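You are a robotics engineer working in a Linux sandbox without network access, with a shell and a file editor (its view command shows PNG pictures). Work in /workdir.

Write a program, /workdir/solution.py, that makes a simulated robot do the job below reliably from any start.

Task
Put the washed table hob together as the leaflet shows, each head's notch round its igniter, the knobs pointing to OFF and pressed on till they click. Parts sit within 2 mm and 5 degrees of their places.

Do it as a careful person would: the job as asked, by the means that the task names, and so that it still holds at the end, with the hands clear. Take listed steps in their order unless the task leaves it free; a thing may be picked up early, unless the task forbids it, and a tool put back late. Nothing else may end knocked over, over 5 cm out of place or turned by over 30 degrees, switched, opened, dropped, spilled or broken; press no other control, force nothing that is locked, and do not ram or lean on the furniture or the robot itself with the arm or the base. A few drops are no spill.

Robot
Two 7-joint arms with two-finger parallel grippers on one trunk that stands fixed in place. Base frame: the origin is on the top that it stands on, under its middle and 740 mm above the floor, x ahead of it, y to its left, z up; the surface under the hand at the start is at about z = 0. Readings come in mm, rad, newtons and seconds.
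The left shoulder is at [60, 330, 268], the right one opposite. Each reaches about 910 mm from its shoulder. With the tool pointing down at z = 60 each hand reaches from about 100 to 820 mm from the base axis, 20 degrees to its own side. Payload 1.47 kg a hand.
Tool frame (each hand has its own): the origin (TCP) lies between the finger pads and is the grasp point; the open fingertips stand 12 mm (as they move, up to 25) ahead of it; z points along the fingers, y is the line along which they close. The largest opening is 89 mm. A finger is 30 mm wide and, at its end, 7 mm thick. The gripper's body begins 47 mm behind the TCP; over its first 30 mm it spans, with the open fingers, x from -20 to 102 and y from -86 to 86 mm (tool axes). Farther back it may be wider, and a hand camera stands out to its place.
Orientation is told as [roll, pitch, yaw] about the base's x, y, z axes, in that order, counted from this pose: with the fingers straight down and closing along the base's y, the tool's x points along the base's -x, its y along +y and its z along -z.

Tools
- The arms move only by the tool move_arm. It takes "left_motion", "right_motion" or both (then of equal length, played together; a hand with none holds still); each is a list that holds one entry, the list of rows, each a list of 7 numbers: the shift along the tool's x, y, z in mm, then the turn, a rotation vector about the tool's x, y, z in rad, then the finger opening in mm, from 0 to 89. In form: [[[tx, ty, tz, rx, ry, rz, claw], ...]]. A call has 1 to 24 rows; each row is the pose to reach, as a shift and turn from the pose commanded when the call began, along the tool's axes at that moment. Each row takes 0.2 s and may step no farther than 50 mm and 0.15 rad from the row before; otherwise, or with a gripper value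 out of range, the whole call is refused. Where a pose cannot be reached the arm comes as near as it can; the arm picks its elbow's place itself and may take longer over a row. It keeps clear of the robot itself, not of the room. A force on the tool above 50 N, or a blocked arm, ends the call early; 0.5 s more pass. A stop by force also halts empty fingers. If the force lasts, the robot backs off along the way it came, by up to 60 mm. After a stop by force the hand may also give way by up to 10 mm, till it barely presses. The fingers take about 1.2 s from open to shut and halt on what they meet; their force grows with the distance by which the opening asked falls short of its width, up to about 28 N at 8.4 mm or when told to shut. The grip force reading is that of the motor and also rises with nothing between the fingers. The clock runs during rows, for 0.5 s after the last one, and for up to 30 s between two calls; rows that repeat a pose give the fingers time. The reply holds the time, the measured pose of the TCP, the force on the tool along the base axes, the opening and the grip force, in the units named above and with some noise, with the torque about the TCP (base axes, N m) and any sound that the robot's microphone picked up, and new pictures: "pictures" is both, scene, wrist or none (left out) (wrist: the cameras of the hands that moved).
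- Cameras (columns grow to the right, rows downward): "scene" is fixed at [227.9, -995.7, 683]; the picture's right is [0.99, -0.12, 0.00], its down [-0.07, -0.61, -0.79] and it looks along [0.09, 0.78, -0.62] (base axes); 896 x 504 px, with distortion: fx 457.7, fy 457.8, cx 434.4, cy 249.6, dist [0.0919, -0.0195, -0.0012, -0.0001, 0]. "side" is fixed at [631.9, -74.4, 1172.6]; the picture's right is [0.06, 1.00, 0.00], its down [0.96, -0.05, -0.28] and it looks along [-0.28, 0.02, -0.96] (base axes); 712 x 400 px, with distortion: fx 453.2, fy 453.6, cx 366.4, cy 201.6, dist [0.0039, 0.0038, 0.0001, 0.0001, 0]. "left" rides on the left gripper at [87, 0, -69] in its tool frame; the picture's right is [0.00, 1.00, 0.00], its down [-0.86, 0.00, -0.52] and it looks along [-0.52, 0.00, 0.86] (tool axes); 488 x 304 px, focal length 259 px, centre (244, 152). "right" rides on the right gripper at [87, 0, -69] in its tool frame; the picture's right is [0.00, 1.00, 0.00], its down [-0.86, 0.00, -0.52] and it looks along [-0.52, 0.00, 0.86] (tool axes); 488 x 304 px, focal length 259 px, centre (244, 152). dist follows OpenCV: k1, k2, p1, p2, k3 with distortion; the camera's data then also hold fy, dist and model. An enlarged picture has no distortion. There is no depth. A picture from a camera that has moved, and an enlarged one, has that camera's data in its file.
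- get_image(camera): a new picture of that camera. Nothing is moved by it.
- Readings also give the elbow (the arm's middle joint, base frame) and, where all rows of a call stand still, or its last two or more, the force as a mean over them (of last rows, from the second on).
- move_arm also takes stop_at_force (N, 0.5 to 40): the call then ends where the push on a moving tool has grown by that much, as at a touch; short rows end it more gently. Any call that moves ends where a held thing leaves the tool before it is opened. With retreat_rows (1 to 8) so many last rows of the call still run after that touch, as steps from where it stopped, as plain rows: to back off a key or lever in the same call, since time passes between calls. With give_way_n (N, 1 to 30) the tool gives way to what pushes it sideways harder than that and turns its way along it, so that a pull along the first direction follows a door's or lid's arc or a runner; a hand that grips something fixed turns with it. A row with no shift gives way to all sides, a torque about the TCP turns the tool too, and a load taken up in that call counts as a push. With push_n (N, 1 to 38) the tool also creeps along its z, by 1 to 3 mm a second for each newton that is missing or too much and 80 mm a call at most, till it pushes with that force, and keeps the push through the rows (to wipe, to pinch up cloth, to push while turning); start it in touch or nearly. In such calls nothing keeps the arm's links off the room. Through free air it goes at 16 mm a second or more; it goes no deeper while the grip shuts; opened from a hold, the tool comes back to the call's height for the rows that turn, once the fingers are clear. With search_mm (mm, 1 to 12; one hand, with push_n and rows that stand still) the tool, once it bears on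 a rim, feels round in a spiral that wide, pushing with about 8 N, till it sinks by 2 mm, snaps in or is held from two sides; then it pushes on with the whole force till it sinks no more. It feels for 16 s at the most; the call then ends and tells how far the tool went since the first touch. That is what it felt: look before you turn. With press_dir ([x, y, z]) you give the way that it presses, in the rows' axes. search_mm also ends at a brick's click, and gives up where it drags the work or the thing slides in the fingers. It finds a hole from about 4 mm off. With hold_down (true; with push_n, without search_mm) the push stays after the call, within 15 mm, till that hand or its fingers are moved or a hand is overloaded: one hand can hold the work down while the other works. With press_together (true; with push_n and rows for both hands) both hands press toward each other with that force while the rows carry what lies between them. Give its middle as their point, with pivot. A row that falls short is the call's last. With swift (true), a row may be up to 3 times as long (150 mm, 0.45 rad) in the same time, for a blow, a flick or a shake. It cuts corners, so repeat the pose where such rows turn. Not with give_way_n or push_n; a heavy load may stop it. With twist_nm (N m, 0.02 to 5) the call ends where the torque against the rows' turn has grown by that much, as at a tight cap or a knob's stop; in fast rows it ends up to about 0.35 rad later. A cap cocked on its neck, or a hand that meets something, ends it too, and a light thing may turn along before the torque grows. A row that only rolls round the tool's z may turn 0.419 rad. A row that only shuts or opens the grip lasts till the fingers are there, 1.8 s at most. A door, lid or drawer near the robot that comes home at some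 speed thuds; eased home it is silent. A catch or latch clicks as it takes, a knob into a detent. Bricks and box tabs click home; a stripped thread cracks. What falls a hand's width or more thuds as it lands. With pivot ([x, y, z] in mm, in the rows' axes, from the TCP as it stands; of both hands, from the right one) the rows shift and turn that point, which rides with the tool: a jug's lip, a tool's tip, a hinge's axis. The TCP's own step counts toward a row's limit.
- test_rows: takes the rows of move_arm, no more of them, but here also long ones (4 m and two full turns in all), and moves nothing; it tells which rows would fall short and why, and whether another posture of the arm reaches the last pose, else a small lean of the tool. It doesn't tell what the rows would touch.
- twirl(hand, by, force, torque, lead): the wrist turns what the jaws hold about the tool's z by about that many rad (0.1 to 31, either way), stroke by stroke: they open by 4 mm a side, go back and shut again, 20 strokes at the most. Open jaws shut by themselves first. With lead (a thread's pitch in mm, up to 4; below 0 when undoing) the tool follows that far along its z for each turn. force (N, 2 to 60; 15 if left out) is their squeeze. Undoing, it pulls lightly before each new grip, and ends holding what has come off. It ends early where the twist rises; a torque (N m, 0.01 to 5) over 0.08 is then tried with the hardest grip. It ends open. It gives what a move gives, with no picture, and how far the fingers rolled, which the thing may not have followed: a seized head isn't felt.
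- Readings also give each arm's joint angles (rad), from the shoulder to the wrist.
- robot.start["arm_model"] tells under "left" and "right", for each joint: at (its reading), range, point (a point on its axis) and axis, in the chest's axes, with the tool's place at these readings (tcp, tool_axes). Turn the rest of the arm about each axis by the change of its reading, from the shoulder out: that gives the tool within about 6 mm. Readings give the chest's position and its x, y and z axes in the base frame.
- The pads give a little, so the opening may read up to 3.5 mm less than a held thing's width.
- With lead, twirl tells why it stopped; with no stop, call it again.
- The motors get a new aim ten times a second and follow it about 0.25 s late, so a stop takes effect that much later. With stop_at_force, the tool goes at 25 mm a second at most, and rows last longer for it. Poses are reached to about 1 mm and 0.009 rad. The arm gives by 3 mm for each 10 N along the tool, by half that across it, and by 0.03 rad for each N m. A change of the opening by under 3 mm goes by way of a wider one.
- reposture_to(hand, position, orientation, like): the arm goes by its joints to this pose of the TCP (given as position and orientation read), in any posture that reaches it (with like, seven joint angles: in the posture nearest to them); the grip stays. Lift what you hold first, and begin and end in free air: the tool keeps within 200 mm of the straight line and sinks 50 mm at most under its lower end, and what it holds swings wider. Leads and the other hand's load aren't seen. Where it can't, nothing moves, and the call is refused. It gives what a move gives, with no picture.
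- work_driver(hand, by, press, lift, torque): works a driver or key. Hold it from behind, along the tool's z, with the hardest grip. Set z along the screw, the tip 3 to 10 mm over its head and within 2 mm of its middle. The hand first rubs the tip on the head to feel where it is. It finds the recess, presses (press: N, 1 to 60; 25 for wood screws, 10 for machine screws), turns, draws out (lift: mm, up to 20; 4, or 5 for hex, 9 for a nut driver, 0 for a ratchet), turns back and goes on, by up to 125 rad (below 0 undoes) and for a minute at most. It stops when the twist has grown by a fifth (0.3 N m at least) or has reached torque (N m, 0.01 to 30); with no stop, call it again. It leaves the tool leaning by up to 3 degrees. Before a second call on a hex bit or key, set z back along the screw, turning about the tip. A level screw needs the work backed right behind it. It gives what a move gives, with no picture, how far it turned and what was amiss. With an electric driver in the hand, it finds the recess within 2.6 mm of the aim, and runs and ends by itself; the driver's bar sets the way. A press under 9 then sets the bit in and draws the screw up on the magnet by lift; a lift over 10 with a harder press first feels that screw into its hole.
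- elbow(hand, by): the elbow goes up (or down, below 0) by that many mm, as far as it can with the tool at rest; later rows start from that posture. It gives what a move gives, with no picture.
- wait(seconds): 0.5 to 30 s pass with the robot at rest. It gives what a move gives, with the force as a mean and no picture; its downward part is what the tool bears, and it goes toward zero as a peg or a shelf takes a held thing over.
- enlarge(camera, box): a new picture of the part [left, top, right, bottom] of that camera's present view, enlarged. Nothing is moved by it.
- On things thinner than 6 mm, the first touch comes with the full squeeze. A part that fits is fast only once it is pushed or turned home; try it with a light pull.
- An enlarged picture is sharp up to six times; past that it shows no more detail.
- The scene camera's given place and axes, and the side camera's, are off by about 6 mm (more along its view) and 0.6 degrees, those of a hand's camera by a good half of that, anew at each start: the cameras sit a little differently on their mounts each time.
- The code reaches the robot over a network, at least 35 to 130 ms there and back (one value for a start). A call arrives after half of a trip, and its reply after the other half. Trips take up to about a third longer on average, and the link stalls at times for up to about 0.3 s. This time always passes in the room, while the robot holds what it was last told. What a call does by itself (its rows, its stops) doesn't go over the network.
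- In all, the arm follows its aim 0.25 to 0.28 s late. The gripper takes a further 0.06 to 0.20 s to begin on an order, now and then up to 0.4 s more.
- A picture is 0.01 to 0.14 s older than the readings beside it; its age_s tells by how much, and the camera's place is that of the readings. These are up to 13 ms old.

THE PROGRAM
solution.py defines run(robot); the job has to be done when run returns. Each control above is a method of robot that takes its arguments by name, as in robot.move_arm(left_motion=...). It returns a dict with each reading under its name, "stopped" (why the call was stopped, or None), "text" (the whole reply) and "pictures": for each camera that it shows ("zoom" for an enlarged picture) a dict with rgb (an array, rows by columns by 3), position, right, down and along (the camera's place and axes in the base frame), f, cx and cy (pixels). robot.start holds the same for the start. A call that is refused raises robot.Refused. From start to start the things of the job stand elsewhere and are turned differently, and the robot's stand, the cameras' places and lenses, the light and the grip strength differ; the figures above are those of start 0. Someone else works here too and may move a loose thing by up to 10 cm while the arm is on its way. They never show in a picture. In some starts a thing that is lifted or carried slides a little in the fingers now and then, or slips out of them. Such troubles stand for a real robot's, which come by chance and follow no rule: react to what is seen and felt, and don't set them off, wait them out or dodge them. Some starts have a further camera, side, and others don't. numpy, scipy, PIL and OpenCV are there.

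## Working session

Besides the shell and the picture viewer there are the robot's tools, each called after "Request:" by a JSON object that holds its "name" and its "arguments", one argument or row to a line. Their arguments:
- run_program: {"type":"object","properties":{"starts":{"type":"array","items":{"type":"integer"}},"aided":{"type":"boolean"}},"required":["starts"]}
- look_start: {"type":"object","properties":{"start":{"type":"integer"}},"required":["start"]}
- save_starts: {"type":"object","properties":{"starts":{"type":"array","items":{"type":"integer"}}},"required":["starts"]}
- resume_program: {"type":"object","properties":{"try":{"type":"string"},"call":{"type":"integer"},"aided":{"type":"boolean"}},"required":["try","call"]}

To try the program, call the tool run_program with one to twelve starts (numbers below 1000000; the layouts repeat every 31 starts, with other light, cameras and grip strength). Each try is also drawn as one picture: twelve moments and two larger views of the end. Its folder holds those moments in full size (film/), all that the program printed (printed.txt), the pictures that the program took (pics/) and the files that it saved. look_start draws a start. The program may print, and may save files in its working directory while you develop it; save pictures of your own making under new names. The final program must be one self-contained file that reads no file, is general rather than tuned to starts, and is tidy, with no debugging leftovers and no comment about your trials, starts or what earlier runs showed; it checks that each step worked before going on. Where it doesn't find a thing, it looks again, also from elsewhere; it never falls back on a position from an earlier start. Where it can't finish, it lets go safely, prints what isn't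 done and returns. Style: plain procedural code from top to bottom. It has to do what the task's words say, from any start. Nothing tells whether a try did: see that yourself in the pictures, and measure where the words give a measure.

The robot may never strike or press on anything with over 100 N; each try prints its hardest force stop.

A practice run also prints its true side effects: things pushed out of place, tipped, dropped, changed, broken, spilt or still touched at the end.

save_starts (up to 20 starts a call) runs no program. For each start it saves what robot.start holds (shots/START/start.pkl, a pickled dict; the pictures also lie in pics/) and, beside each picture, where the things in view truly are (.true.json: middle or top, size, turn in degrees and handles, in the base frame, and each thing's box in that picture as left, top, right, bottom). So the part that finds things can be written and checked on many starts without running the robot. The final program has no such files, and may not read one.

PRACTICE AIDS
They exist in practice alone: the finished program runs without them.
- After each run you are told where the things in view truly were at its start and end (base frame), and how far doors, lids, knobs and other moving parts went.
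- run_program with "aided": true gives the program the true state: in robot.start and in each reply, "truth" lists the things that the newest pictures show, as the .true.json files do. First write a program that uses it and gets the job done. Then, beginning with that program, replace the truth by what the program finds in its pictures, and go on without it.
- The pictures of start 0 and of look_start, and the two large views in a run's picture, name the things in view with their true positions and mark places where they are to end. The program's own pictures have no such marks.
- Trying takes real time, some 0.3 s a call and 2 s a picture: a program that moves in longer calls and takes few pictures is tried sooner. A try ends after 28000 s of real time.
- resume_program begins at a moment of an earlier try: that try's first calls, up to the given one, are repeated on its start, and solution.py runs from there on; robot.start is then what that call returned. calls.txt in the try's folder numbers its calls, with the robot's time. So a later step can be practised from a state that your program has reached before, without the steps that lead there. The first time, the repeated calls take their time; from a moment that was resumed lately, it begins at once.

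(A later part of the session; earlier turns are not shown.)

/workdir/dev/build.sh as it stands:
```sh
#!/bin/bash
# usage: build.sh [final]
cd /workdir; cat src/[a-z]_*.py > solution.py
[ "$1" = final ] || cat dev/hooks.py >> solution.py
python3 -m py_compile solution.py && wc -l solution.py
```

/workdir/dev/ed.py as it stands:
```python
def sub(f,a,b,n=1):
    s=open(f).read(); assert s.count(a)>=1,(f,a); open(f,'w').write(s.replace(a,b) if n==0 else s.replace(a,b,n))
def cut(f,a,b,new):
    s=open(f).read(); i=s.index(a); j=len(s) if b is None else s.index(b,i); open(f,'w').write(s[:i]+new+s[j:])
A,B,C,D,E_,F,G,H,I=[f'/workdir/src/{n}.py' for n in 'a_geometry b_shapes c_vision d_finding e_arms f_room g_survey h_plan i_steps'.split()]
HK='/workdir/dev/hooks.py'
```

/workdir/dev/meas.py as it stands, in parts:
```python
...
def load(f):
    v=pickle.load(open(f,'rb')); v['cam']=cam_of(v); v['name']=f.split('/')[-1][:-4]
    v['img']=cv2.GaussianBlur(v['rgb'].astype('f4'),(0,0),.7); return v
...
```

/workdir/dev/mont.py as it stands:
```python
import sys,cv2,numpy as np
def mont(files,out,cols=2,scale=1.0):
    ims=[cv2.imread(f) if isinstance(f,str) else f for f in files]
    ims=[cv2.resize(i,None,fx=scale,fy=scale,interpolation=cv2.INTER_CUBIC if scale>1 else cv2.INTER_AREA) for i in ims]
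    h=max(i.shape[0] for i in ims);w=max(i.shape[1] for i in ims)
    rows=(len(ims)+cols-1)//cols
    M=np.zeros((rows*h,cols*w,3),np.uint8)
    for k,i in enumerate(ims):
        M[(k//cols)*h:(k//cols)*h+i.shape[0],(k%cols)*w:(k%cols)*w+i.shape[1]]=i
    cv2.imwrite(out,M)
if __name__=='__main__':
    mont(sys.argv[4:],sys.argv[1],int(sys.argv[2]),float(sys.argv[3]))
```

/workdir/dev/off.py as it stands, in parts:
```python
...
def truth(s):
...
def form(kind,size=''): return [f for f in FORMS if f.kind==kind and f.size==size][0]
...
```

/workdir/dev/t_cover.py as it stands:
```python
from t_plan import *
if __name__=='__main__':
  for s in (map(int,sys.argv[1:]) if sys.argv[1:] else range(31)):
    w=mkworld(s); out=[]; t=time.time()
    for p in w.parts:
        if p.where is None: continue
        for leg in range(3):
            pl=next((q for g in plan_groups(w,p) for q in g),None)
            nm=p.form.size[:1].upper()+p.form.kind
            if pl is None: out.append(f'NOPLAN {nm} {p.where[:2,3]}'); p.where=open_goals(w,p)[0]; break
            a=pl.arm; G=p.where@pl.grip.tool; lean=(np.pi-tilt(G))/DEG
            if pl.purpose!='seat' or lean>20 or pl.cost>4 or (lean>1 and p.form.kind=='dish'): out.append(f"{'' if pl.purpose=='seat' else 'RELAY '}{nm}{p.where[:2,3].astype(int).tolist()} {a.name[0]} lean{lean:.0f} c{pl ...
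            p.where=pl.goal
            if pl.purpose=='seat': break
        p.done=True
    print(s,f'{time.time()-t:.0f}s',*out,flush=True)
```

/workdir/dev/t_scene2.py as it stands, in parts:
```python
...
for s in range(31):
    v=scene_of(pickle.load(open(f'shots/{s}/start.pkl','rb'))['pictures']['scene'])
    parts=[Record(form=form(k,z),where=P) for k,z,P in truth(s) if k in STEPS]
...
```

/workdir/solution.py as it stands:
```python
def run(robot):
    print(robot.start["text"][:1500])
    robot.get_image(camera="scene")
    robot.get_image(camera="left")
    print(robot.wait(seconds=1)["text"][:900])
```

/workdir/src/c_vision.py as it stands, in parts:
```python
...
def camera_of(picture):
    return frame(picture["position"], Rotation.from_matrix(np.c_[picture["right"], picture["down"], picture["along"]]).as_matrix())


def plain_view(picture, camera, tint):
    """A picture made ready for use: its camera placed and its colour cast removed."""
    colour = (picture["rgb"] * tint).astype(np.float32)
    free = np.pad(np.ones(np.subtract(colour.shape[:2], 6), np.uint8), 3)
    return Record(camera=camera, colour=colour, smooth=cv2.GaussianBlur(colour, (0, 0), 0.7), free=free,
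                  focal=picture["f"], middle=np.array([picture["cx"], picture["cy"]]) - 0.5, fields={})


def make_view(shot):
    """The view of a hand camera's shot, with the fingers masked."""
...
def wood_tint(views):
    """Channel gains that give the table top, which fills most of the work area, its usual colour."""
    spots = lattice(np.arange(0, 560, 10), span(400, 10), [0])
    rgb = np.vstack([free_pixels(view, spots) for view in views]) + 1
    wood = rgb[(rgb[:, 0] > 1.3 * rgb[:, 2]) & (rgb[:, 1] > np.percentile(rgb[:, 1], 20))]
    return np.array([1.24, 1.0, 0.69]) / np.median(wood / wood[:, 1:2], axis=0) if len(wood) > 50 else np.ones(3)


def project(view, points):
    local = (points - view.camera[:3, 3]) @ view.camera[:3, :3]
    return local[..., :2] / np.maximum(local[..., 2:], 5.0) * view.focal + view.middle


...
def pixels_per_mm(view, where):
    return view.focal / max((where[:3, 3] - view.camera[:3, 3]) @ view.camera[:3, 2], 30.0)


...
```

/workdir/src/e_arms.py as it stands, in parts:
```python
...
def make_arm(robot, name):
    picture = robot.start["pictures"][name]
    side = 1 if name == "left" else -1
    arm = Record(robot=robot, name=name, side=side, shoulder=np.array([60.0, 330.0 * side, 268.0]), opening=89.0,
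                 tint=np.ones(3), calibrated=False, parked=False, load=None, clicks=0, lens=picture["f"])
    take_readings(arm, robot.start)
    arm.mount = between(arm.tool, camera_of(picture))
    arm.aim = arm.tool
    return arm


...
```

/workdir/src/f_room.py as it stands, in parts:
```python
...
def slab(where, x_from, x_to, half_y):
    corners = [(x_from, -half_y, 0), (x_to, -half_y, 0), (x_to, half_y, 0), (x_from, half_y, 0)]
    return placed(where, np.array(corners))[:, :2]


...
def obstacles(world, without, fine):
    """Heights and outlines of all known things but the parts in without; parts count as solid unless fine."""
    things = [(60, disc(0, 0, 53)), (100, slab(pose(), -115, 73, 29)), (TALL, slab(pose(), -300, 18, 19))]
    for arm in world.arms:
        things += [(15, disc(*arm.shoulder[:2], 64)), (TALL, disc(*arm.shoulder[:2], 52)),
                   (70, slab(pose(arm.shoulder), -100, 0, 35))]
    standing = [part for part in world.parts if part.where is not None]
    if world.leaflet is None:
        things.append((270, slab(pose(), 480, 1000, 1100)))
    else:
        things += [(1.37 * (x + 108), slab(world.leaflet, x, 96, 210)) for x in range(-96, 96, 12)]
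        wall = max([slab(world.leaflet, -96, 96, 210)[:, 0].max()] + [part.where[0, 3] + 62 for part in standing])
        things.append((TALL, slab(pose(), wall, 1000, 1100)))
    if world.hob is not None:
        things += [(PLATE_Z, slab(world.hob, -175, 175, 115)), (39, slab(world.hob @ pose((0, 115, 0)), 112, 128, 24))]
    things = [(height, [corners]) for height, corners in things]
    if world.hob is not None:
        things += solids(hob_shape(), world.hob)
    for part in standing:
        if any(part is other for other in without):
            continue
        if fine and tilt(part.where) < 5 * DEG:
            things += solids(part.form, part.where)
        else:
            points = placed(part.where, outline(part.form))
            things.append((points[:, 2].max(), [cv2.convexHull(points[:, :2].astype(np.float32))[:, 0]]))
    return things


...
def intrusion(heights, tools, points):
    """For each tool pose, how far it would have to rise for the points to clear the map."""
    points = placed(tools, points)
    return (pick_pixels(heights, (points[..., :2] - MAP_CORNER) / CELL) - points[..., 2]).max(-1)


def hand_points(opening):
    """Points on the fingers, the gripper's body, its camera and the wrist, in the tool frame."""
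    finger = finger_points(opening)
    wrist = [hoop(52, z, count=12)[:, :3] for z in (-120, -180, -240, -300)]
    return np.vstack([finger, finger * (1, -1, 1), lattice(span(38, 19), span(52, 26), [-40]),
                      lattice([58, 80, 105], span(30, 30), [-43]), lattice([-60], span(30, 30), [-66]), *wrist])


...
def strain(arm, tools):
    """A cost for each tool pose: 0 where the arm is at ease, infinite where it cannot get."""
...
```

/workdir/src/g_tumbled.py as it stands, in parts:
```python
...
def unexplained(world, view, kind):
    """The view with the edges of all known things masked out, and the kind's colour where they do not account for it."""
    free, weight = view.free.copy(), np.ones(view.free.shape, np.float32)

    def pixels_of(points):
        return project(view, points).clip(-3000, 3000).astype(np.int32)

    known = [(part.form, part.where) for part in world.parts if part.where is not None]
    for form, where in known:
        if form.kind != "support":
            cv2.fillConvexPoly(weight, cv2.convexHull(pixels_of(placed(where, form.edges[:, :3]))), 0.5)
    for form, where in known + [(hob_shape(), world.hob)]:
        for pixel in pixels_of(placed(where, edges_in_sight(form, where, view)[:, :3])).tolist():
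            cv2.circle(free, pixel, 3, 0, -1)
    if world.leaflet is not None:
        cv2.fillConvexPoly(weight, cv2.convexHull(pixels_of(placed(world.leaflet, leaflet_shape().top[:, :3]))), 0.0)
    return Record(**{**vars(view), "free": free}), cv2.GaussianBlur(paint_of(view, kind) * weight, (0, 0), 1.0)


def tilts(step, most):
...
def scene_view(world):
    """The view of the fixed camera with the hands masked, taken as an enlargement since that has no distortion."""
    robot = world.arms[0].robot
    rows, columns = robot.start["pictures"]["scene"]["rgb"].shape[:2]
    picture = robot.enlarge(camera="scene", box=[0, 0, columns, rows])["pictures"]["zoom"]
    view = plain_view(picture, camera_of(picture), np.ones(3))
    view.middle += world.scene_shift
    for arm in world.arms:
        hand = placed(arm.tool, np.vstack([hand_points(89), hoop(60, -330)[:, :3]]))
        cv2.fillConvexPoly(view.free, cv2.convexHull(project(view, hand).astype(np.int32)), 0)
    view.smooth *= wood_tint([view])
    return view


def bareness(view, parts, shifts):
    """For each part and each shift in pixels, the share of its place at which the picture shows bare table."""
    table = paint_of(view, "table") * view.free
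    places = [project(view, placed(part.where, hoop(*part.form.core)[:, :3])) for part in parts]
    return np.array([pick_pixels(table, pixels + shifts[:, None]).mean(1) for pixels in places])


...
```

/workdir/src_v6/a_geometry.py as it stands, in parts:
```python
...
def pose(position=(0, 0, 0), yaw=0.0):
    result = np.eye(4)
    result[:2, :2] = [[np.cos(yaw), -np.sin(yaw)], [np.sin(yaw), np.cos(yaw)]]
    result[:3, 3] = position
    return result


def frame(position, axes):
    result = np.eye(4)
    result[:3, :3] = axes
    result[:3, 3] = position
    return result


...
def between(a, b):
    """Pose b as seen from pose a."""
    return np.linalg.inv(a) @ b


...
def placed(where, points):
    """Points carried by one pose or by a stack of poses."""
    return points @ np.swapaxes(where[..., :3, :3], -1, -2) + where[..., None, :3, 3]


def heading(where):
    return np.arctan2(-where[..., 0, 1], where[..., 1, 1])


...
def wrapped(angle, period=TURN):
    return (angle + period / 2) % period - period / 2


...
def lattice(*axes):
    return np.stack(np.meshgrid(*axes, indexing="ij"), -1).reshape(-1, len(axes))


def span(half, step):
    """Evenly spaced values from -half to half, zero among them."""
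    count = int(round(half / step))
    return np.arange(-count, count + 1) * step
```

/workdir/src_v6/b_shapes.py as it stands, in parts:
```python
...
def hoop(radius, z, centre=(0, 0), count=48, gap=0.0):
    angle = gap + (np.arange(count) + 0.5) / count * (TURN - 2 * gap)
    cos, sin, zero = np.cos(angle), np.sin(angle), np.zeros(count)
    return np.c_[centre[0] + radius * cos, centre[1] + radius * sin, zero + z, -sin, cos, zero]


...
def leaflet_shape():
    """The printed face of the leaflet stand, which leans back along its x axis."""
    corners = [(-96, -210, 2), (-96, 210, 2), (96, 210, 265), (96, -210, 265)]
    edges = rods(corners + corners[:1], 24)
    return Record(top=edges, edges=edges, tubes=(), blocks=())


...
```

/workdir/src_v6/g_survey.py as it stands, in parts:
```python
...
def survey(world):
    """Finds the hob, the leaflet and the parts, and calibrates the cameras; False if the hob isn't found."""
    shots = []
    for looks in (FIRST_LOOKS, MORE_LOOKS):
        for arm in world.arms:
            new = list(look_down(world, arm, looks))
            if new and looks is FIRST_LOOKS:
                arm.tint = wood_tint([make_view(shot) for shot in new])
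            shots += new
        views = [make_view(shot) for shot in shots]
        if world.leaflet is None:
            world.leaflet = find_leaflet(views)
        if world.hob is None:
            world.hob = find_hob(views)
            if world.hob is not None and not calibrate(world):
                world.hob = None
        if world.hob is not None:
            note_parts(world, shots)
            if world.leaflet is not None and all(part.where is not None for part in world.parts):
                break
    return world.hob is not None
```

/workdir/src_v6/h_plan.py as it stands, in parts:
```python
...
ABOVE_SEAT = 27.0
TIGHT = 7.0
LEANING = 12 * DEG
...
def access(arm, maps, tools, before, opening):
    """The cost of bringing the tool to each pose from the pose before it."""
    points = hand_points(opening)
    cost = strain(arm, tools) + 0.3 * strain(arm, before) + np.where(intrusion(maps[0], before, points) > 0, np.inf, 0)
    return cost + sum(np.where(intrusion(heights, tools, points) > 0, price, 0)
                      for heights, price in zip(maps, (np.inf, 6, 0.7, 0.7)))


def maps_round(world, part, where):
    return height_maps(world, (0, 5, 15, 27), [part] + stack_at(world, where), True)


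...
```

Request:
{"name": "resume_program", "arguments": {
  "try": "023_start83",
  "call": 397
}}

```text
start 83: the program ran to its end; ended at 630 s after 3 calls; force stops 0; side effects: hob leaflet is still touched; picture: runs/024_start83/film.png
truly, at the start (base frame, mm): table hob body middle [344.0, 250.0, 40.0], turned -90.0 degrees; large spill dish middle [278.0, 558.0, 8.0], turned -91.0 degrees; large burner head middle [348.0, -265.0, 12.0], turned 74.0 degrees; large flame ring middle [594.0, 549.0, 6.0], turned -10.0 degrees; large burner cap middle [499.0, -168.0, 8.0], turned -89.0 degrees; large pan support middle [421.0, -24.0, 28.0], turned -72.0 degrees; small spill dish middle [136.0, 88.0, 8.0], turned -16.0 degrees; small burner head middle [476.0, 675.0, 12.0], turned 77.0 degrees; small flame ring middle [170.0, -136.0, 6.0], turned 97.0 degrees; small burner cap middle [94.0, 491.0, 8.0], turned 18.0 degrees; small pan support middle [440.0, 524.0, 28.0], turned -116.0 degrees; hob knob middle [511.0, 315.0, 14.0], turned -45.0 degrees; hob knob middle [691.0, -103.0, 14.0], turned -147.0 degrees; table hob leaflet middle [667.0, 261.0, 133.0], turned -87.0 degrees
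truly, at the end (base frame, mm): table hob body middle [344.0, 250.0, 40.0], turned -90.0 degrees; large spill dish middle [364.0, 335.0, 70.0], turned -134.0 degrees; large burner head middle [364.0, 335.0, 75.0], turned -90.0 degrees; large flame ring middle [363.0, 335.0, 88.0], turned -55.0 degrees; large burner cap middle [362.0, 335.0, 96.0], turned -45.0 degrees; large pan support middle [364.0, 335.0, 90.0], turned 1.0 degrees; small spill dish middle [364.0, 158.0, 70.0], turned 14.0 degrees; small burner head middle [363.0, 159.0, 75.0], turned -91.0 degrees; small flame ring middle [362.0, 159.0, 88.0], turned 99.0 degrees; small burner cap middle [362.0, 158.0, 96.0], turned -88.0 degrees; small pan support middle [363.0, 158.0, 90.0], turned -180.0 degrees; hob knob middle [246.0, 158.0, 79.0], turned -87.0 degrees; hob knob middle [691.0, -103.0, 14.0], turned -147.0 degrees; table hob leaflet middle [681.0, 267.0, 133.0], turned -84.0 degrees; paprika tin middle [208.0, -825.0, 10.0], turned -78.0 degrees
time_s: 628.0
left_position: [687.8, -71.6, 113.3]
left_orientation: [0.023, -0.424, -1.52]
left_wrist_force: [-7.8, -4.6, 14.5]
left_wrist_torque: [1.96, -0.27, 0.97]
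left_width: 52.7
left_grip_force: 0.1
left_joint angles: [0.131, 1.052, 0.66, 1.047, -0.251, 0.925, 2.187]
left_elbow: [327.1, 262.7, 375.3]
right_position: [62.5, -642.6, 361.2]
right_orientation: [0.004, -0.002, 1.574]
right_wrist_force: [0.5, 0.7, -0.6]
right_wrist_torque: [0.0, 0.04, 0.0]
right_width: 61.0
right_grip_force: 0.1
right_joint angles: [-0.874, -0.642, -0.461, 2.152, -0.272, 1.581, 0.311]
right_elbow: [-44.9, -238.2, 530.2]
left joints allow a turn about the tool's z of: [5.411, -1.047]
chest position: [-0.2, 0.1, 268.0]
chest axes: [[1.0, 0.0, 0.0003], [0.0, 1.0, 0.0], [-0.0003, 0.0, 1.0]]
time_s: 629.9
left_position: [687.9, -71.6, 113.1]
left_orientation: [0.022, -0.422, -1.52]
left_wrist_force: [-7.0, -4.1, 14.2]
left_mean force: [-7.63, -4.77, 14.1]
left_wrist_torque: [1.95, -0.29, 0.96]
left_width: 52.7
left_grip_force: 0.0
left_joint angles: [0.131, 1.051, 0.66, 1.047, -0.251, 0.925, 2.187]
left_elbow: [327.1, 262.7, 375.3]
right_position: [62.5, -642.7, 361.2]
right_orientation: [0.004, -0.002, 1.574]
right_wrist_force: [-0.3, -0.1, -0.4]
right_mean force: [0.3, -0.04, 0.1]
right_wrist_torque: [-0.03, 0.02, 0.01]
right_width: 61.0
right_grip_force: 0.1
right_joint angles: [-0.874, -0.642, -0.461, 2.152, -0.272, 1.581, 0.311]
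right_elbow: [-44.9, -238.2, 530.2]
chest position: [-0.2, 0.1, 268.0]
chest axes: [[1.0, 0.0, 0.0003], [0.0, 1.0, 0.0], [-0.0003, 0.0, 1.0]]
```

```bash
cd /workdir; dev/build.sh; ls runs/024_start83/pics runs/024_start83/film | head -20
```

```text
1971 solution.py
runs/024_start83/film:
00_0s.png
01_25s.png
02_62s.png
03_89s.png
04_111s.png
05_154s.png
06_217s.png
07_271s.png
08_345s.png
09_431s.png
10_592s.png
11_630s.png

runs/024_start83/pics:
446_scene.json
446_scene.png
447_left.json
447_left.png
```

View /workdir/runs/024_start83/pics/446_scene.png

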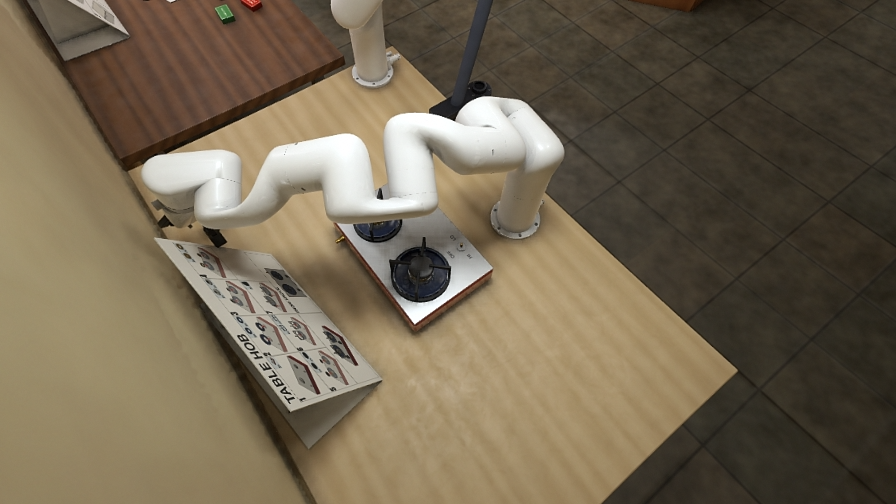

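View /workdir/runs/024_start83/film.png

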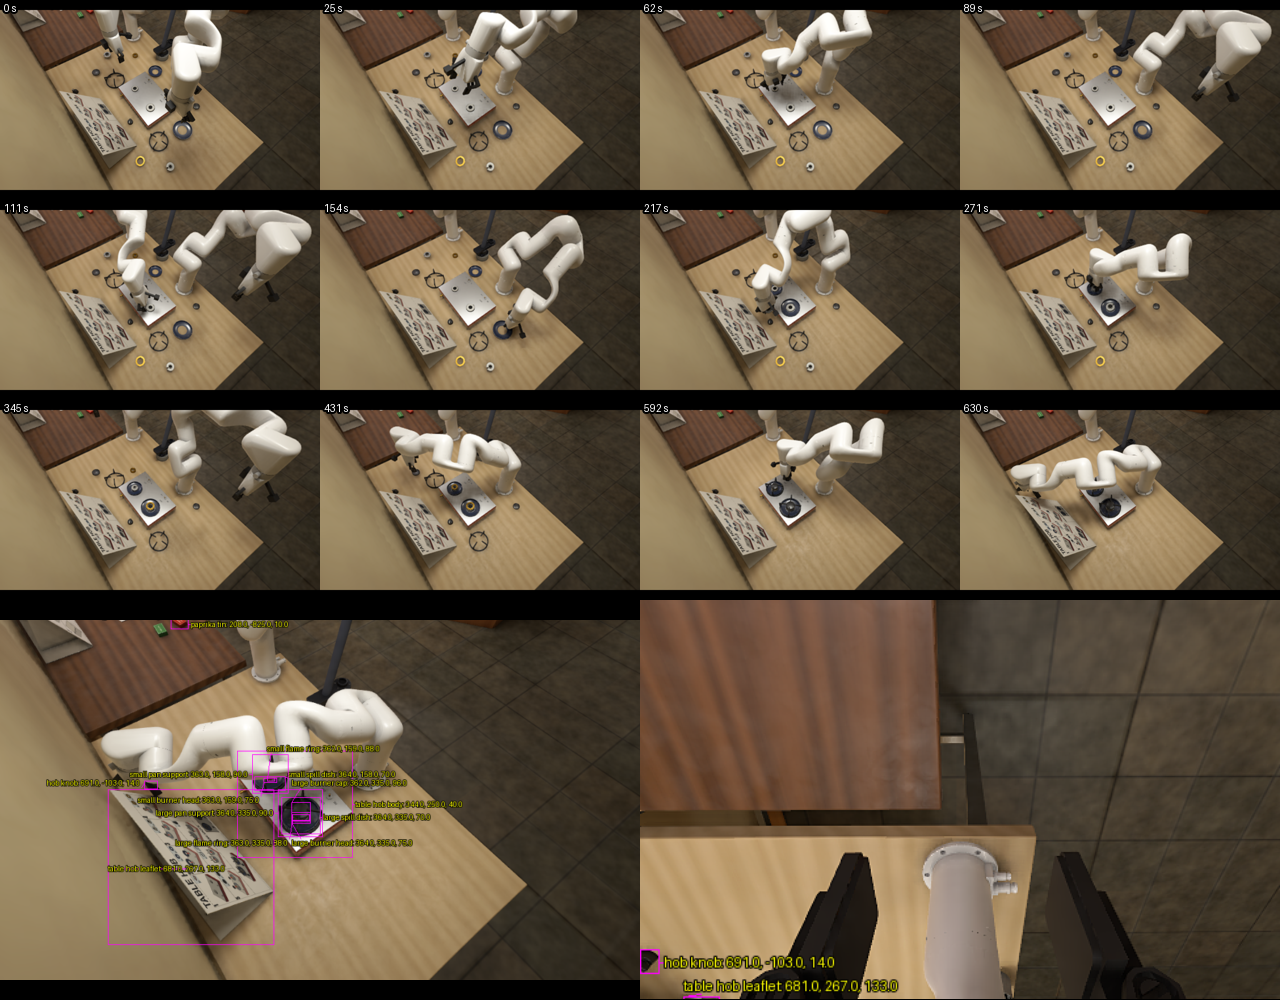

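```bash
cd /workdir; cat > dev/t_hand.py <<'E'
from off import *
ims=[]
for s in (0,29,5):
    st=pickle.load(open(f'shots/{s}/start.pkl','rb')); pic=st['pictures']['scene']
    lens=np.array([[pic["f"],0,pic["cx"]],[0,pic["fy"],pic["cy"]],[0,0,1]]); p=dict(pic); p['rgb']=cv2.undistort(pic['rgb'],lens,np.array(pic['dist']))
    v=plain_view(p,camera_of(p),np.ones(3)); v.smooth*=wood_tint([v])
    parts=[Record(form=form(k,z),where=P) for k,z,P in truth(s) if k in STEPS]
    sh=lattice(span(20,1),span(20,1)); v.middle+=sh[bareness(v,parts,sh).sum(0).argmin()]
    n='right' if pic['position'][1]<0 else 'left'
    T=frame(st[n+'_position'],Rotation.from_euler('xyz',st[n+'_orientation']).as_matrix()@DOWN)
    c=project(v,placed(T,np.array([[20,0,-90.]])))[0]; k=pixels_per_mm(v,T); h=int(190*k); S=500/(2*h)
    x0,y0=int(c[0])-h,int(c[1])-h
    im=cv2.warpAffine((np.clip(p['rgb']/255.,0,1)**0.6*255).astype('u1')[:,:,::-1],np.array([[S,0,-x0*S],[0,S,-y0*S]]),(500,500),flags=cv2.INTER_CUBIC)
    for pts,col in ((hand_points(89),(0,255,0)),(np.array([[87,0,-69.],[103,0,-82]]),(0,0,255))):
        for q in project(v,placed(T,pts)): cv2.circle(im,(int((q[0]-x0)*S),int((q[1]-y0)*S)),2,col,-1)
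    ims.append(im)
cv2.imwrite('dev/hand.png',np.hstack(ims))
E
python3 dev/t_hand.py; cat > dev/t_leaf.py <<'E'
from off import *
import re
E=[]
for f in glob.glob('runs/0[12]*/log.txt'):
    m=re.search(r'leaflet \(([-\d.]+),([-\d.]+),[-\d.]+ y([-\d.]+)',open(f).read())
    if not m: continue
    s=int(re.search(r'start(\d+)',f).group(1))%31
    L=[P for k,z,P in truth(s) if k=='leaflet']
    if L:
        e=between(L[0]@pose(yaw=90*DEG),pose((float(m[1]),float(m[2]),0),float(m[3])*DEG)); E.append([*e[:2,3],wrapped(heading(e),np.pi)/DEG])
E=np.array(E); print(len(E),E.mean(0),E.std(0),abs(E).max(0))
E
python3 dev/t_leaf.py
```

```text
62 [-0.56197095  0.24738248  0.08064516] [4.80932103 4.67076037 1.48430919] [14.89300099  9.82395289  4.        ]
```

View /workdir/dev/hand.png

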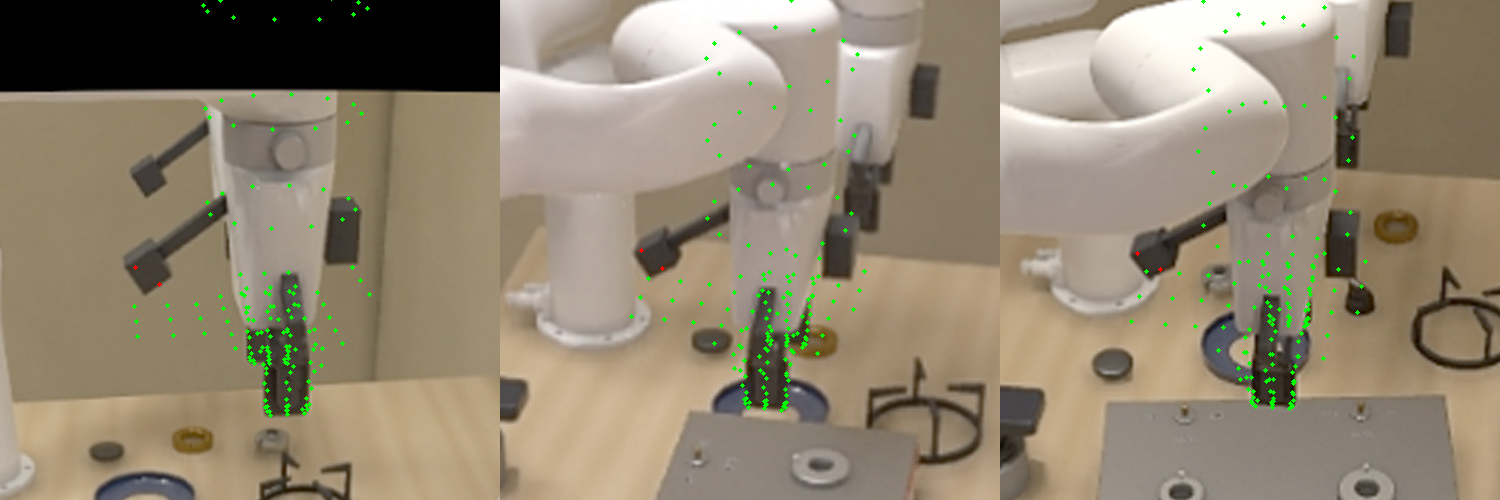

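```bash
cd /workdir; cat > dev/t_leaf2.py <<'E'
from off import *
import re,os
E=[]
for f in sorted(glob.glob('runs/019*/log.txt')+glob.glob('runs/023*/log.txt')+glob.glob('runs/018*/log.txt')):
    m=re.search(r'leaflet \(([-\d.]+),([-\d.]+),[-\d.]+ y([-\d.]+)',open(f).read())
    if not m: continue
    s=int(re.search(r'start(\d+)',f).group(1))%31; d=os.path.dirname(f)
    L=[P for k,z,P in truth(s) if k=='leaflet'][0]@pose(yaw=90*DEG)
    P=[pickle.load(open(g,'rb')) for g in sorted(glob.glob(d+'/s0*.pkl'))]
    arms={p['hand']:Record(**p['arm']) for p in P}
    views=[make_view(Record(picture=p,arm=arms[p['hand']],tool=p['tool'],width=p['width'])) for p in P[:6]]
    G=pose((float(m[1]),float(m[2]),0),float(m[3])*DEG); t=time.time()
    W,q=fit(leaflet_shape(),views,G,(8,8,0.01,1e-4,1e-4,0.04),(14,9,5,3))
    er=lambda W:(lambda e:[*e[:2,3],wrapped(heading(e),np.pi)/DEG])(between(L,W))
    E.append(er(G)+er(W)+[q]); print(d[5:],np.round(E[-1],1),f'{time.time()-t:.1f}')
E=np.array(E); print(E.mean(0).round(1),E.std(0).round(1),abs(E).max(0).round(1))
E
python3 dev/t_leaf2.py
```

```text
018_start0 [-5.4 -2.3  1.   2.1 -2.1  0.5  0.8] 0.1
018_start11 [ 2.  -9.  -3.   1.2 -3.2 -0.6  0.8] 0.1
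018_start24 [-2.4  6.9  0.   0.4  1.7  0.5  0.5] 0.1
018_start9 [-11.    2.2   2.    0.8   2.4   0.5   0.7] 0.1Traceback (most recent call last):
  File "/workdir/dev/t_leaf2.py", line 8, in <module>
    L=[P for k,z,P in truth(s) if k=='leaflet'][0]@pose(yaw=90*DEG)
      ~~~~~~~~~~~~~~~~~~~~~~~~~~~~~~~~~~~~~~~~~^^^
IndexError: list index out of range
```

```bash
cd /workdir; sed -i "s/    L=\[P for k,z,P in truth(s) if k=='leaflet'\]\[0\]@pose(yaw=90\*DEG)/    L=[P for k,z,P in truth(s) if k=='leaflet']\n    if not L: continue\n    L=L[0]@pose(yaw=90*DEG)/" dev/t_leaf2.py; python3 dev/t_leaf2.py | tail -22
```

```text
018_start24 [-2.4  6.9  0.   0.4  1.7  0.5  0.5] 0.1
018_start9 [-11.    2.2   2.    0.8   2.4   0.5   0.7] 0.1
019_start34 [-5.  -0.8  1.   1.2 -1.8 -0.4  0.8] 0.1
019_start36 [0.9 1.1 0.  1.7 1.7 0.2 0.6] 0.1
019_start37 [2.5 5.8 1.  1.6 3.4 0.4 0.5] 0.0
019_start38 [-9.  -4.  -3.  -0.4 -1.9  0.2  0.6] 0.1
019_start41 [ 3.  -1.1  1.   1.1 -0.4  0.1  0.7] 0.1
019_start44 [ 4.1  4.9  2.   0.8 -0.5 -0.3  0.7] 0.0
019_start46 [ 2.  -5.   0.   0.9  0.3  0.6  0.9] 0.0
019_start51 [-1.   0.1 -1.   0.7 -4.2 -0.2  0.8] 0.1
019_start52 [-2.8  3.2  0.   1.8  0.3  0.1  0.7] 0.1
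019_start60 [-3.8 -5.1 -1.  -0.1 -1.4 -0.7  0.7] 0.1
019_start61 [-2.7  3.3  0.   0.8 -1.4 -0.1  0.7] 0.1
023_start65 [-5.  -0.8 -2.   1.2 -3.2 -0.4  0.8] 0.1
023_start67 [0.9 1.1 0.  1.2 1.2 0.3 0.7] 0.1
023_start68 [2.5 5.8 1.  1.3 1.5 1.3 0.5] 0.1
023_start74 [-2.4 -7.9 -3.   2.4 -2.8 -0.6  0.6] 0.0
023_start80 [-10.2  -9.8  -4.   -1.8  -3.6  -1.1   0.5] 0.1
023_start83 [-2.8  3.2  0.   1.6 -1.  -0.1  0.7] 0.0
023_start88 [ 2.9  6.1  1.   2.3 -2.6  0.2  0.8] 0.1
023_start91 [-3.8 -5.1 -1.   1.2  1.5 -0.4  0.8] 0.1
[-2.  -0.3 -0.3  1.  -0.7  0.   0.7] [4.2 4.9 1.6 0.9 2.1 0.5 0.1] [11.   9.8  4.   2.4  4.2  1.3  0.9]
```

```bash
cd /workdir; python3 - <<'E'
exec(open('/workdir/dev/ed.py').read())
sub(F,'''    return np.vstack([finger, finger * (1, -1, 1), lattice(span(38, 19), span(52, 26), [-40]),
                      lattice([58, 80, 105], span(30, 30), [-43]), lattice([-60], span(30, 30), [-66]), *wrist])''',
'''    camera = [lattice([58, 80, 105], span(30, 30), [-43]), lattice([112], span(18, 18), [-86]), lattice([85], [0], [-108])]
    return np.vstack([finger, finger * (1, -1, 1), lattice(span(38, 19), span(52, 26), [-40]),
                      lattice([-60], span(30, 30), [-66, -115]), *camera, *wrist])''')
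sub(F,'slab(world.leaflet, x, 96, 210)) for x','slab(world.leaflet, x, 96, 214)) for x')
sub(G,'''                break
    return world.hob is not None''','''                break
    if world.leaflet is not None:
        views = [make_view(shot) for shot in shots]
        world.leaflet = fit(leaflet_shape(), views, world.leaflet, (8, 8, 0.01, 1e-4, 1e-4, 0.04), (14, 9, 5, 3))[0]
    return world.hob is not None''')
cut(H,'    points = hand_points(opening)\n    cost = strain','\n\ndef maps_round','''    ends, cost = np.stack([tools, before]), strain(arm, tools) + 0.3 * strain(arm, before)
    return cost + sum(np.where(intrusion(heights, ends, hand_points(opening)).max(0) > 0, price, 0)
                      for heights, price in zip(maps, (np.inf, 6, 0.7, 0.7)))
''')
E
sed -n '/^def access/,/^def pick_cost/p' src/h_plan.py; cd dev; (python3 t_cover.py $(seq 0 15) > /tmp/c1.txt 2>&1 &) ; python3 t_cover.py $(seq 16 30) > /tmp/c2.txt 2>&1; sleep 20; cat /tmp/c1.txt /tmp/c2.txt
```

```text
def access(arm, maps, tools, before, opening):
    """The cost of bringing the tool to each pose from the pose before it."""
    ends, cost = np.stack([tools, before]), strain(arm, tools) + 0.3 * strain(arm, before)
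    return cost + sum(np.where(intrusion(heights, ends, hand_points(opening)).max(0) > 0, price, 0)
                      for heights, price in zip(maps, (np.inf, 6, 0.7, 0.7)))


def maps_round(world, part, where):
    return height_maps(world, (0, 5, 15, 27), [part] + stack_at(world, where), True)


def pick_cost(arm, maps, part, start, hold):
0 12s
1 16s RELAY Shead[481, -153] l lean10 c3.2;
2 11s
3 13s Sring[78, -243] r lean27 c3.7;
4 15s Lring[167, 299] l lean27 c1.5;
5 15s RELAY Shead[194, 340] l lean36 c4.1;
6 15s Sring[105, -38] l lean36 c2.2;
7 17s RELAY Shead[624, 22] r lean19 c2.4;
8 14s knob[112, 229] l lean27 c4.5;
9 14s Scap[50, 220] l lean27 c1.7;
10 13s Lhead[543, -477] r lean19 c4.7;
11 15s
12 15s Sring[119, -409] r lean36 c2.1;
13 16s Lring[599, 40] l lean27 c2.3; knob[517, -280] r lean0 c5.1;
14 13s
15 13s Shead[544, 295] r lean27 c4.0; knob[688, 122] l lean27 c4.8; knob[637, -416] r lean27 c4.1;
16 13s knob[126, -223] r lean19 c4.3;
17 13s
18 13s Lhead[215, -376] r lean19 c6.1;
19 14s Lring[113, 232] l lean27 c2.2; Sring[173, -337] r lean27 c1.4;
20 15s Shead[612, 340] l lean19 c5.3; knob[639, -204] r lean10 c4.2;
21 14s knob[691, -103] l lean36 c5.7;
22 15s
23 15s
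24 15s
25 16s Shead[621, 69] r lean0 c4.0; Scap[95, 222] l lean27 c1.9; knob[527, -502] r lean10 c4.0;
26 17s Ldish[188, 311] l lean10 c3.1;
27 18s
28 14s RELAY Shead[200, 312] l lean19 c2.3; knob[567, 320] l lean19 c4.8;
29 14s Sdish[187, -368] r lean10 c3.7;
30 13s Lhead[-4, -440] r lean27 c2.5;
```

```bash
cd /workdir; sed -i 's/^TIGHT = 7.0/TIGHT = 5.0/' src/h_plan.py; cd dev; python3 t_cover.py 13 18 20 21; cd ..; dev/build.sh; python3 -m pyflakes solution.py 2>&1 | head
```

```text
13 20s Lring[599, 40] l lean27 c2.3; RELAY knob[517, -280] r lean0 c3.9;
18 16s RELAY Lhead[215, -376] r lean19 c1.7;
20 15s RELAY Shead[612, 340] l lean27 c3.4; knob[639, -204] r lean10 c4.2;
21 17s RELAY knob[691, -103] r lean0 c2.3;
1974 solution.py
python3.13: No module named pyflakes
```

Request:
{"name": "run_program", "arguments": {
  "starts": [96,114,122,111]
}}

```text
start 96: the program ran to its end; ended at 179 s after 118 calls; force stops 0; side effects: hob dish large is still touched; picture: runs/025_start96/film.png
truly, at the start (base frame, mm): table hob body middle [256.0, 119.0, 40.0], turned 1.0 degrees; large spill dish middle [205.0, 446.0, 8.0], turned -36.0 degrees; large burner head middle [140.0, -87.0, 12.0], turned 56.0 degrees; large flame ring middle [379.0, 495.0, 6.0], turned -143.0 degrees; large burner cap middle [316.0, -387.0, 8.0], turned 17.0 degrees; large pan support middle [487.0, -232.0, 28.0], turned -110.0 degrees; small spill dish middle [245.0, -226.0, 8.0], turned 68.0 degrees; small burner head middle [192.0, 572.0, 12.0], turned 0.0 degrees; small flame ring middle [78.0, -243.0, 6.0], turned 110.0 degrees; small burner cap middle [470.0, 334.0, 8.0], turned 17.0 degrees; small pan support middle [564.0, 583.0, 28.0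], turned -65.0 degrees; hob knob middle [513.0, 422.0, 14.0], turned -12.0 degrees; hob knob middle [540.0, -378.0, 14.0], turned -113.0 degrees; table hob leaflet middle [633.0, 109.0, 133.0], turned -88.0 degrees
truly, at the end (base frame, mm): table hob body middle [256.0, 119.0, 40.0], turned 1.0 degrees; large spill dish middle [205.0, 445.0, 8.0], turned -35.0 degrees; large burner head middle [140.0, -87.0, 12.0], turned 56.0 degrees; large flame ring middle [379.0, 495.0, 6.0], turned -143.0 degrees; large burner cap middle [316.0, -387.0, 8.0], turned 17.0 degrees; large pan support middle [487.0, -232.0, 28.0], turned -110.0 degrees; small spill dish middle [245.0, -226.0, 8.0], turned 68.0 degrees; small burner head middle [192.0, 572.0, 12.0], turned 0.0 degrees; small flame ring middle [78.0, -243.0, 6.0], turned 110.0 degrees; small burner cap middle [470.0, 334.0, 8.0], turned 17.0 degrees; small pan support middle [564.0, 583.0, 28.0], turned -65.0 degrees; hob knob middle [513.0, 422.0, 14.0], turned -12.0 degrees; hob knob middle [540.0, -378.0, 14.0], turned -113.0 degrees
File "solution.py", line 1875, in g
    r=f(*a,**k)
  File "solution.py", line 1810, in put_on_hob
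    if plan is not None and pick_up(part, plan):
                            ~~~~~~~^^^^^^^^^^^^
  File "solution.py", line 1875, in g
    r=f(*a,**k)
  File "solution.py", line 1702, in pick_up
    rise(arm, LIFT if start[2, 3] < 8 else ABOVE_SEAT, step=7)
    ~~~~^^^^^^^^^^^^^^^^^^^^^^^^^^^^^^^^^^^^^^^^^^^^^^^^^^^^^^
  File "solution.py", line 663, in rise
    if tilt(goal @ DOWN) > 5 * DEG and not in_reach(arm, [goal]):
            ~~~~~^~~~~~
ValueError: matmul: Input operand 1 has a mismatch in its core dimension 0, with gufunc signature (n?,k),(k,m?)->(n?,m?) (size 3 is different from 4)

gone:Lhead search:Ldish repost gone:Lhead search:Ldish refusals 0

start 114: the program ran to its end; ended at 150 s after 103 calls; force stops 0; side effects: hob dish large is still touched; picture: runs/025_start114/film.png
truly, at the start (base frame, mm): table hob body middle [344.0, 250.0, 40.0], turned -90.0 degrees; large spill dish middle [278.0, 558.0, 8.0], turned -91.0 degrees; large burner head middle [348.0, -265.0, 12.0], turned 74.0 degrees; large flame ring middle [594.0, 549.0, 6.0], turned -10.0 degrees; large burner cap middle [499.0, -168.0, 8.0], turned -89.0 degrees; large pan support middle [421.0, -24.0, 28.0], turned -72.0 degrees; small spill dish middle [136.0, 88.0, 8.0], turned -16.0 degrees; small burner head middle [476.0, 675.0, 12.0], turned 77.0 degrees; small flame ring middle [170.0, -136.0, 6.0], turned 97.0 degrees; small burner cap middle [94.0, 491.0, 8.0], turned 18.0 degrees; small pan support middle [440.0, 524.0, 28.0], turned -116.0 degrees; hob knob middle [511.0, 315.0, 14.0], turned -45.0 degrees; hob knob middle [691.0, -103.0, 14.0], turned -147.0 degrees; table hob leaflet middle [667.0, 261.0, 133.0], turned -87.0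 degrees
truly, at the end (base frame, mm): table hob body middle [344.0, 250.0, 40.0], turned -90.0 degrees; large spill dish middle [277.0, 558.0, 8.0], turned -92.0 degrees; large burner head middle [348.0, -265.0, 12.0], turned 74.0 degrees; large flame ring middle [594.0, 549.0, 6.0], turned -10.0 degrees; large burner cap middle [499.0, -168.0, 8.0], turned -89.0 degrees; large pan support middle [421.0, -24.0, 28.0], turned -72.0 degrees; small spill dish middle [136.0, 88.0, 8.0], turned -16.0 degrees; small burner head middle [476.0, 675.0, 12.0], turned 77.0 degrees; small flame ring middle [170.0, -136.0, 6.0], turned 97.0 degrees; small burner cap middle [94.0, 491.0, 8.0], turned 18.0 degrees; small pan support middle [440.0, 524.0, 28.0], turned -116.0 degrees; hob knob middle [511.0, 315.0, 14.0], turned -45.0 degrees; hob knob middle [691.0, -103.0, 14.0], turned -147.0 degrees; paprika tin middle [208.0, -825.0, 10.0], turned -78.0 degrees
File "solution.py", line 1875, in g
    r=f(*a,**k)
  File "solution.py", line 1810, in put_on_hob
    if plan is not None and pick_up(part, plan):
                            ~~~~~~~^^^^^^^^^^^^
  File "solution.py", line 1875, in g
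    r=f(*a,**k)
  File "solution.py", line 1702, in pick_up
    rise(arm, LIFT if start[2, 3] < 8 else ABOVE_SEAT, step=7)
    ~~~~^^^^^^^^^^^^^^^^^^^^^^^^^^^^^^^^^^^^^^^^^^^^^^^^^^^^^^
  File "solution.py", line 663, in rise
    if tilt(goal @ DOWN) > 5 * DEG and not in_reach(arm, [goal]):
            ~~~~~^~~~~~
ValueError: matmul: Input operand 1 has a mismatch in its core dimension 0, with gufunc signature (n?,k),(k,m?)->(n?,m?) (size 3 is different from 4)

repost refusals 0

start 122: the program ran to its end; ended at 136 s after 100 calls; force stops 0; side effects: hob dish large is still touched; picture: runs/025_start122/film.png
truly, at the start (base frame, mm): table hob body middle [344.0, -100.0, 40.0], turned -90.0 degrees; large spill dish middle [285.0, 172.0, 8.0], turned -64.0 degrees; large burner head middle [500.0, -381.0, 12.0], turned -12.0 degrees; large flame ring middle [304.0, 326.0, 6.0], turned 0.0 degrees; large burner cap middle [359.0, -489.0, 8.0], turned -64.0 degrees; large pan support middle [534.0, -559.0, 28.0], turned 23.0 degrees; small spill dish middle [187.0, -368.0, 8.0], turned -102.0 degrees; small burner head middle [605.0, 270.0, 12.0], turned -18.0 degrees; small flame ring middle [79.0, -457.0, 6.0], turned 68.0 degrees; small burner cap middle [197.0, 301.0, 8.0], turned -90.0 degrees; small pan support middle [443.0, 172.0, 28.0], turned -119.0 degrees; hob knob middle [582.0, 185.0, 14.0], turned -164.0 degrees; hob knob middle [169.0, -579.0, 14.0], turned 51.0 degrees; table hob leaflet middle [668.0, -79.0, 133.0], turned -92.0 degrees
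truly, at the end (base frame, mm): table hob body middle [344.0, -100.0, 40.0], turned -90.0 degrees; large spill dish middle [285.0, 173.0, 8.0], turned -63.0 degrees; large burner head middle [500.0, -381.0, 12.0], turned -12.0 degrees; large flame ring middle [304.0, 326.0, 6.0], turned 0.0 degrees; large burner cap middle [359.0, -489.0, 8.0], turned -64.0 degrees; large pan support middle [534.0, -559.0, 28.0], turned 23.0 degrees; small spill dish middle [187.0, -368.0, 8.0], turned -102.0 degrees; small burner head middle [605.0, 270.0, 12.0], turned -18.0 degrees; small flame ring middle [79.0, -457.0, 6.0], turned 68.0 degrees; small burner cap middle [197.0, 301.0, 8.0], turned -90.0 degrees; small pan support middle [443.0, 172.0, 28.0], turned -119.0 degrees; hob knob middle [582.0, 185.0, 14.0], turned -164.0 degrees; hob knob middle [169.0, -579.0, 14.0], turned 51.0 degrees
File "solution.py", line 1875, in g
    r=f(*a,**k)
  File "solution.py", line 1810, in put_on_hob
    if plan is not None and pick_up(part, plan):
                            ~~~~~~~^^^^^^^^^^^^
  File "solution.py", line 1875, in g
    r=f(*a,**k)
  File "solution.py", line 1702, in pick_up
    rise(arm, LIFT if start[2, 3] < 8 else ABOVE_SEAT, step=7)
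    ~~~~^^^^^^^^^^^^^^^^^^^^^^^^^^^^^^^^^^^^^^^^^^^^^^^^^^^^^^
  File "solution.py", line 663, in rise
    if tilt(goal @ DOWN) > 5 * DEG and not in_reach(arm, [goal]):
            ~~~~~^~~~~~
ValueError: matmul: Input operand 1 has a mismatch in its core dimension 0, with gufunc signature (n?,k),(k,m?)->(n?,m?) (size 3 is different from 4)

refusals 0

start 111: the program ran to its end; ended at 138 s after 99 calls; force stops 0; side effects: hob dish large is still touched; picture: runs/025_start111/film.png
truly, at the start (base frame, mm): table hob body middle [344.0, 0.0, 40.0], turned -90.0 degrees; large spill dish middle [288.0, 270.0, 8.0], turned -65.0 degrees; large burner head middle [215.0, -376.0, 12.0], turned -54.0 degrees; large flame ring middle [478.0, 417.0, 6.0], turned 168.0 degrees; large burner cap middle [416.0, -478.0, 8.0], turned 173.0 degrees; large pan support middle [626.0, -378.0, 28.0], turned -141.0 degrees; small spill dish middle [141.0, -210.0, 8.0], turned 101.0 degrees; small burner head middle [116.0, 143.0, 12.0], turned 30.0 degrees; small flame ring middle [363.0, -293.0, 6.0], turned 104.0 degrees; small burner cap middle [336.0, 490.0, 8.0], turned 101.0 degrees; small pan support middle [451.0, 279.0, 28.0], turned -101.0 degrees; hob knob middle [526.0, 168.0, 14.0], turned -173.0 degrees; hob knob middle [372.0, -373.0, 14.0], turned 79.0 degrees; table hob leaflet middle [662.0, 10.0, 133.0], turned -89.0 degrees
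truly, at the end (base frame, mm): table hob body middle [344.0, 0.0, 40.0], turned -90.0 degrees; large spill dish middle [288.0, 271.0, 8.0], turned -65.0 degrees; large burner head middle [215.0, -376.0, 12.0], turned -54.0 degrees; large flame ring middle [478.0, 417.0, 6.0], turned 168.0 degrees; large burner cap middle [416.0, -478.0, 8.0], turned 173.0 degrees; large pan support middle [626.0, -378.0, 28.0], turned -141.0 degrees; small spill dish middle [141.0, -210.0, 8.0], turned 101.0 degrees; small burner head middle [116.0, 143.0, 12.0], turned 30.0 degrees; small flame ring middle [363.0, -293.0, 6.0], turned 104.0 degrees; small burner cap middle [336.0, 490.0, 8.0], turned 101.0 degrees; small pan support middle [451.0, 279.0, 28.0], turned -101.0 degrees; hob knob middle [526.0, 168.0, 14.0], turned -173.0 degrees; hob knob middle [372.0, -373.0, 14.0], turned 79.0 degrees
File "solution.py", line 1875, in g
    r=f(*a,**k)
  File "solution.py", line 1810, in put_on_hob
    if plan is not None and pick_up(part, plan):
                            ~~~~~~~^^^^^^^^^^^^
  File "solution.py", line 1875, in g
    r=f(*a,**k)
  File "solution.py", line 1702, in pick_up
    rise(arm, LIFT if start[2, 3] < 8 else ABOVE_SEAT, step=7)
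    ~~~~^^^^^^^^^^^^^^^^^^^^^^^^^^^^^^^^^^^^^^^^^^^^^^^^^^^^^^
  File "solution.py", line 663, in rise
    if tilt(goal @ DOWN) > 5 * DEG and not in_reach(arm, [goal]):
            ~~~~~^~~~~~
ValueError: matmul: Input operand 1 has a mismatch in its core dimension 0, with gufunc signature (n?,k),(k,m?)->(n?,m?) (size 3 is different from 4)

refusals 0
```

```bash
cd /workdir; sed -i 's/    if tilt(goal @ DOWN) > 5 \* DEG and not in_reach/    if tilt(goal) < 175 * DEG and not in_reach/' src/e_arms.py; grep -h "bare\|scene shift" runs/025*/log.txt; python3 - <<'E'
import cv2,glob,numpy as np
f=sorted(glob.glob('/workdir/runs/025_start96/bare*.png'))[0]; im=cv2.imread(f); print(im.shape); cv2.imwrite('/workdir/dev/b.png',im)
E
```

```text
 103.3 scene shift [-5  5] (506, 896, 3) 631
 107.0 scene shift [5 0] (506, 896, 3) 679
 100.1 scene shift [-3  5] (506, 896, 3) 546
 103.8 scene shift [ 0 -5] (506, 896, 3) 616
 103.8    bare bare002Lhead.png scene 1.00 (140.6,-87.3,-0.0 y-31.2 t0.0)
 143.6    bare bare003Lhead.png scene 1.00 (140.0,-86.6,-0.0 y-34.1 t0.0)
(506, 896, 3)
```

View /workdir/dev/b.png

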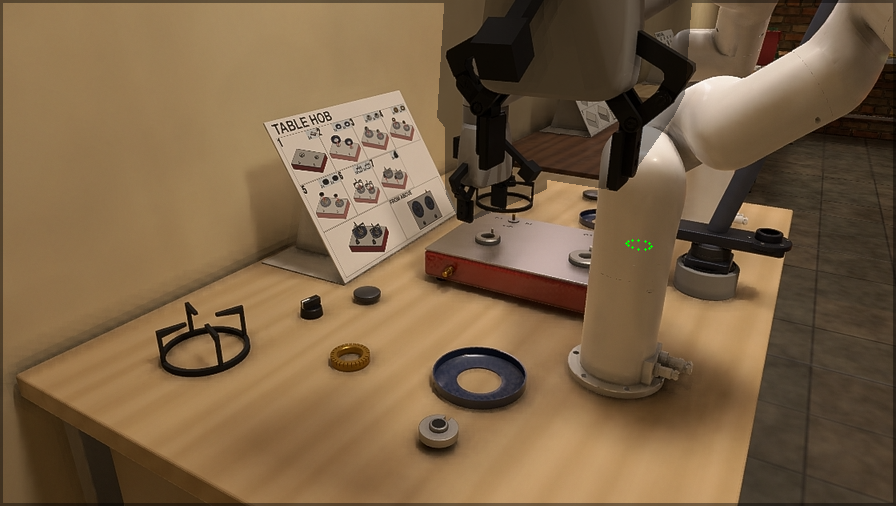

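```bash
cd /workdir; python3 - <<'E'
exec(open('/workdir/dev/ed.py').read())
T='/workdir/src/g_tumbled.py'
sub(T,'''        cv2.fillConvexPoly(view.free, cv2.convexHull(project(view, hand).astype(np.int32)), 0)
''','''        column = np.vstack([hoop(58, z, arm.shoulder[:2])[:, :3] for z in (0, 330)])
        for points in (hand, column):
            cv2.fillConvexPoly(view.free, cv2.convexHull(project(view, points).astype(np.int32)), 0)
''')
sub(T,'with the hands masked','with the robot masked')
E
dev/build.sh; python3 -c "
import json;print(json.load(open('/workdir/runs/025_start96/pics/'+sorted(f for f in __import__('os').listdir('/workdir/runs/025_start96/pics') if 'zoom.json' in f)[-1])))" | cut -c1-300
```

```text
1976 solution.py
{'position': [-89.8, 1040.7, 470.6], 'right': [-0.8576, -0.5143, 0.0], 'down': [-0.1997, 0.3329, -0.9216], 'along': [0.474, -0.7903, -0.3882], 'f': 615.8, 'cx': 438.9, 'cy': 250.0, 'age_s': 0.071}
```

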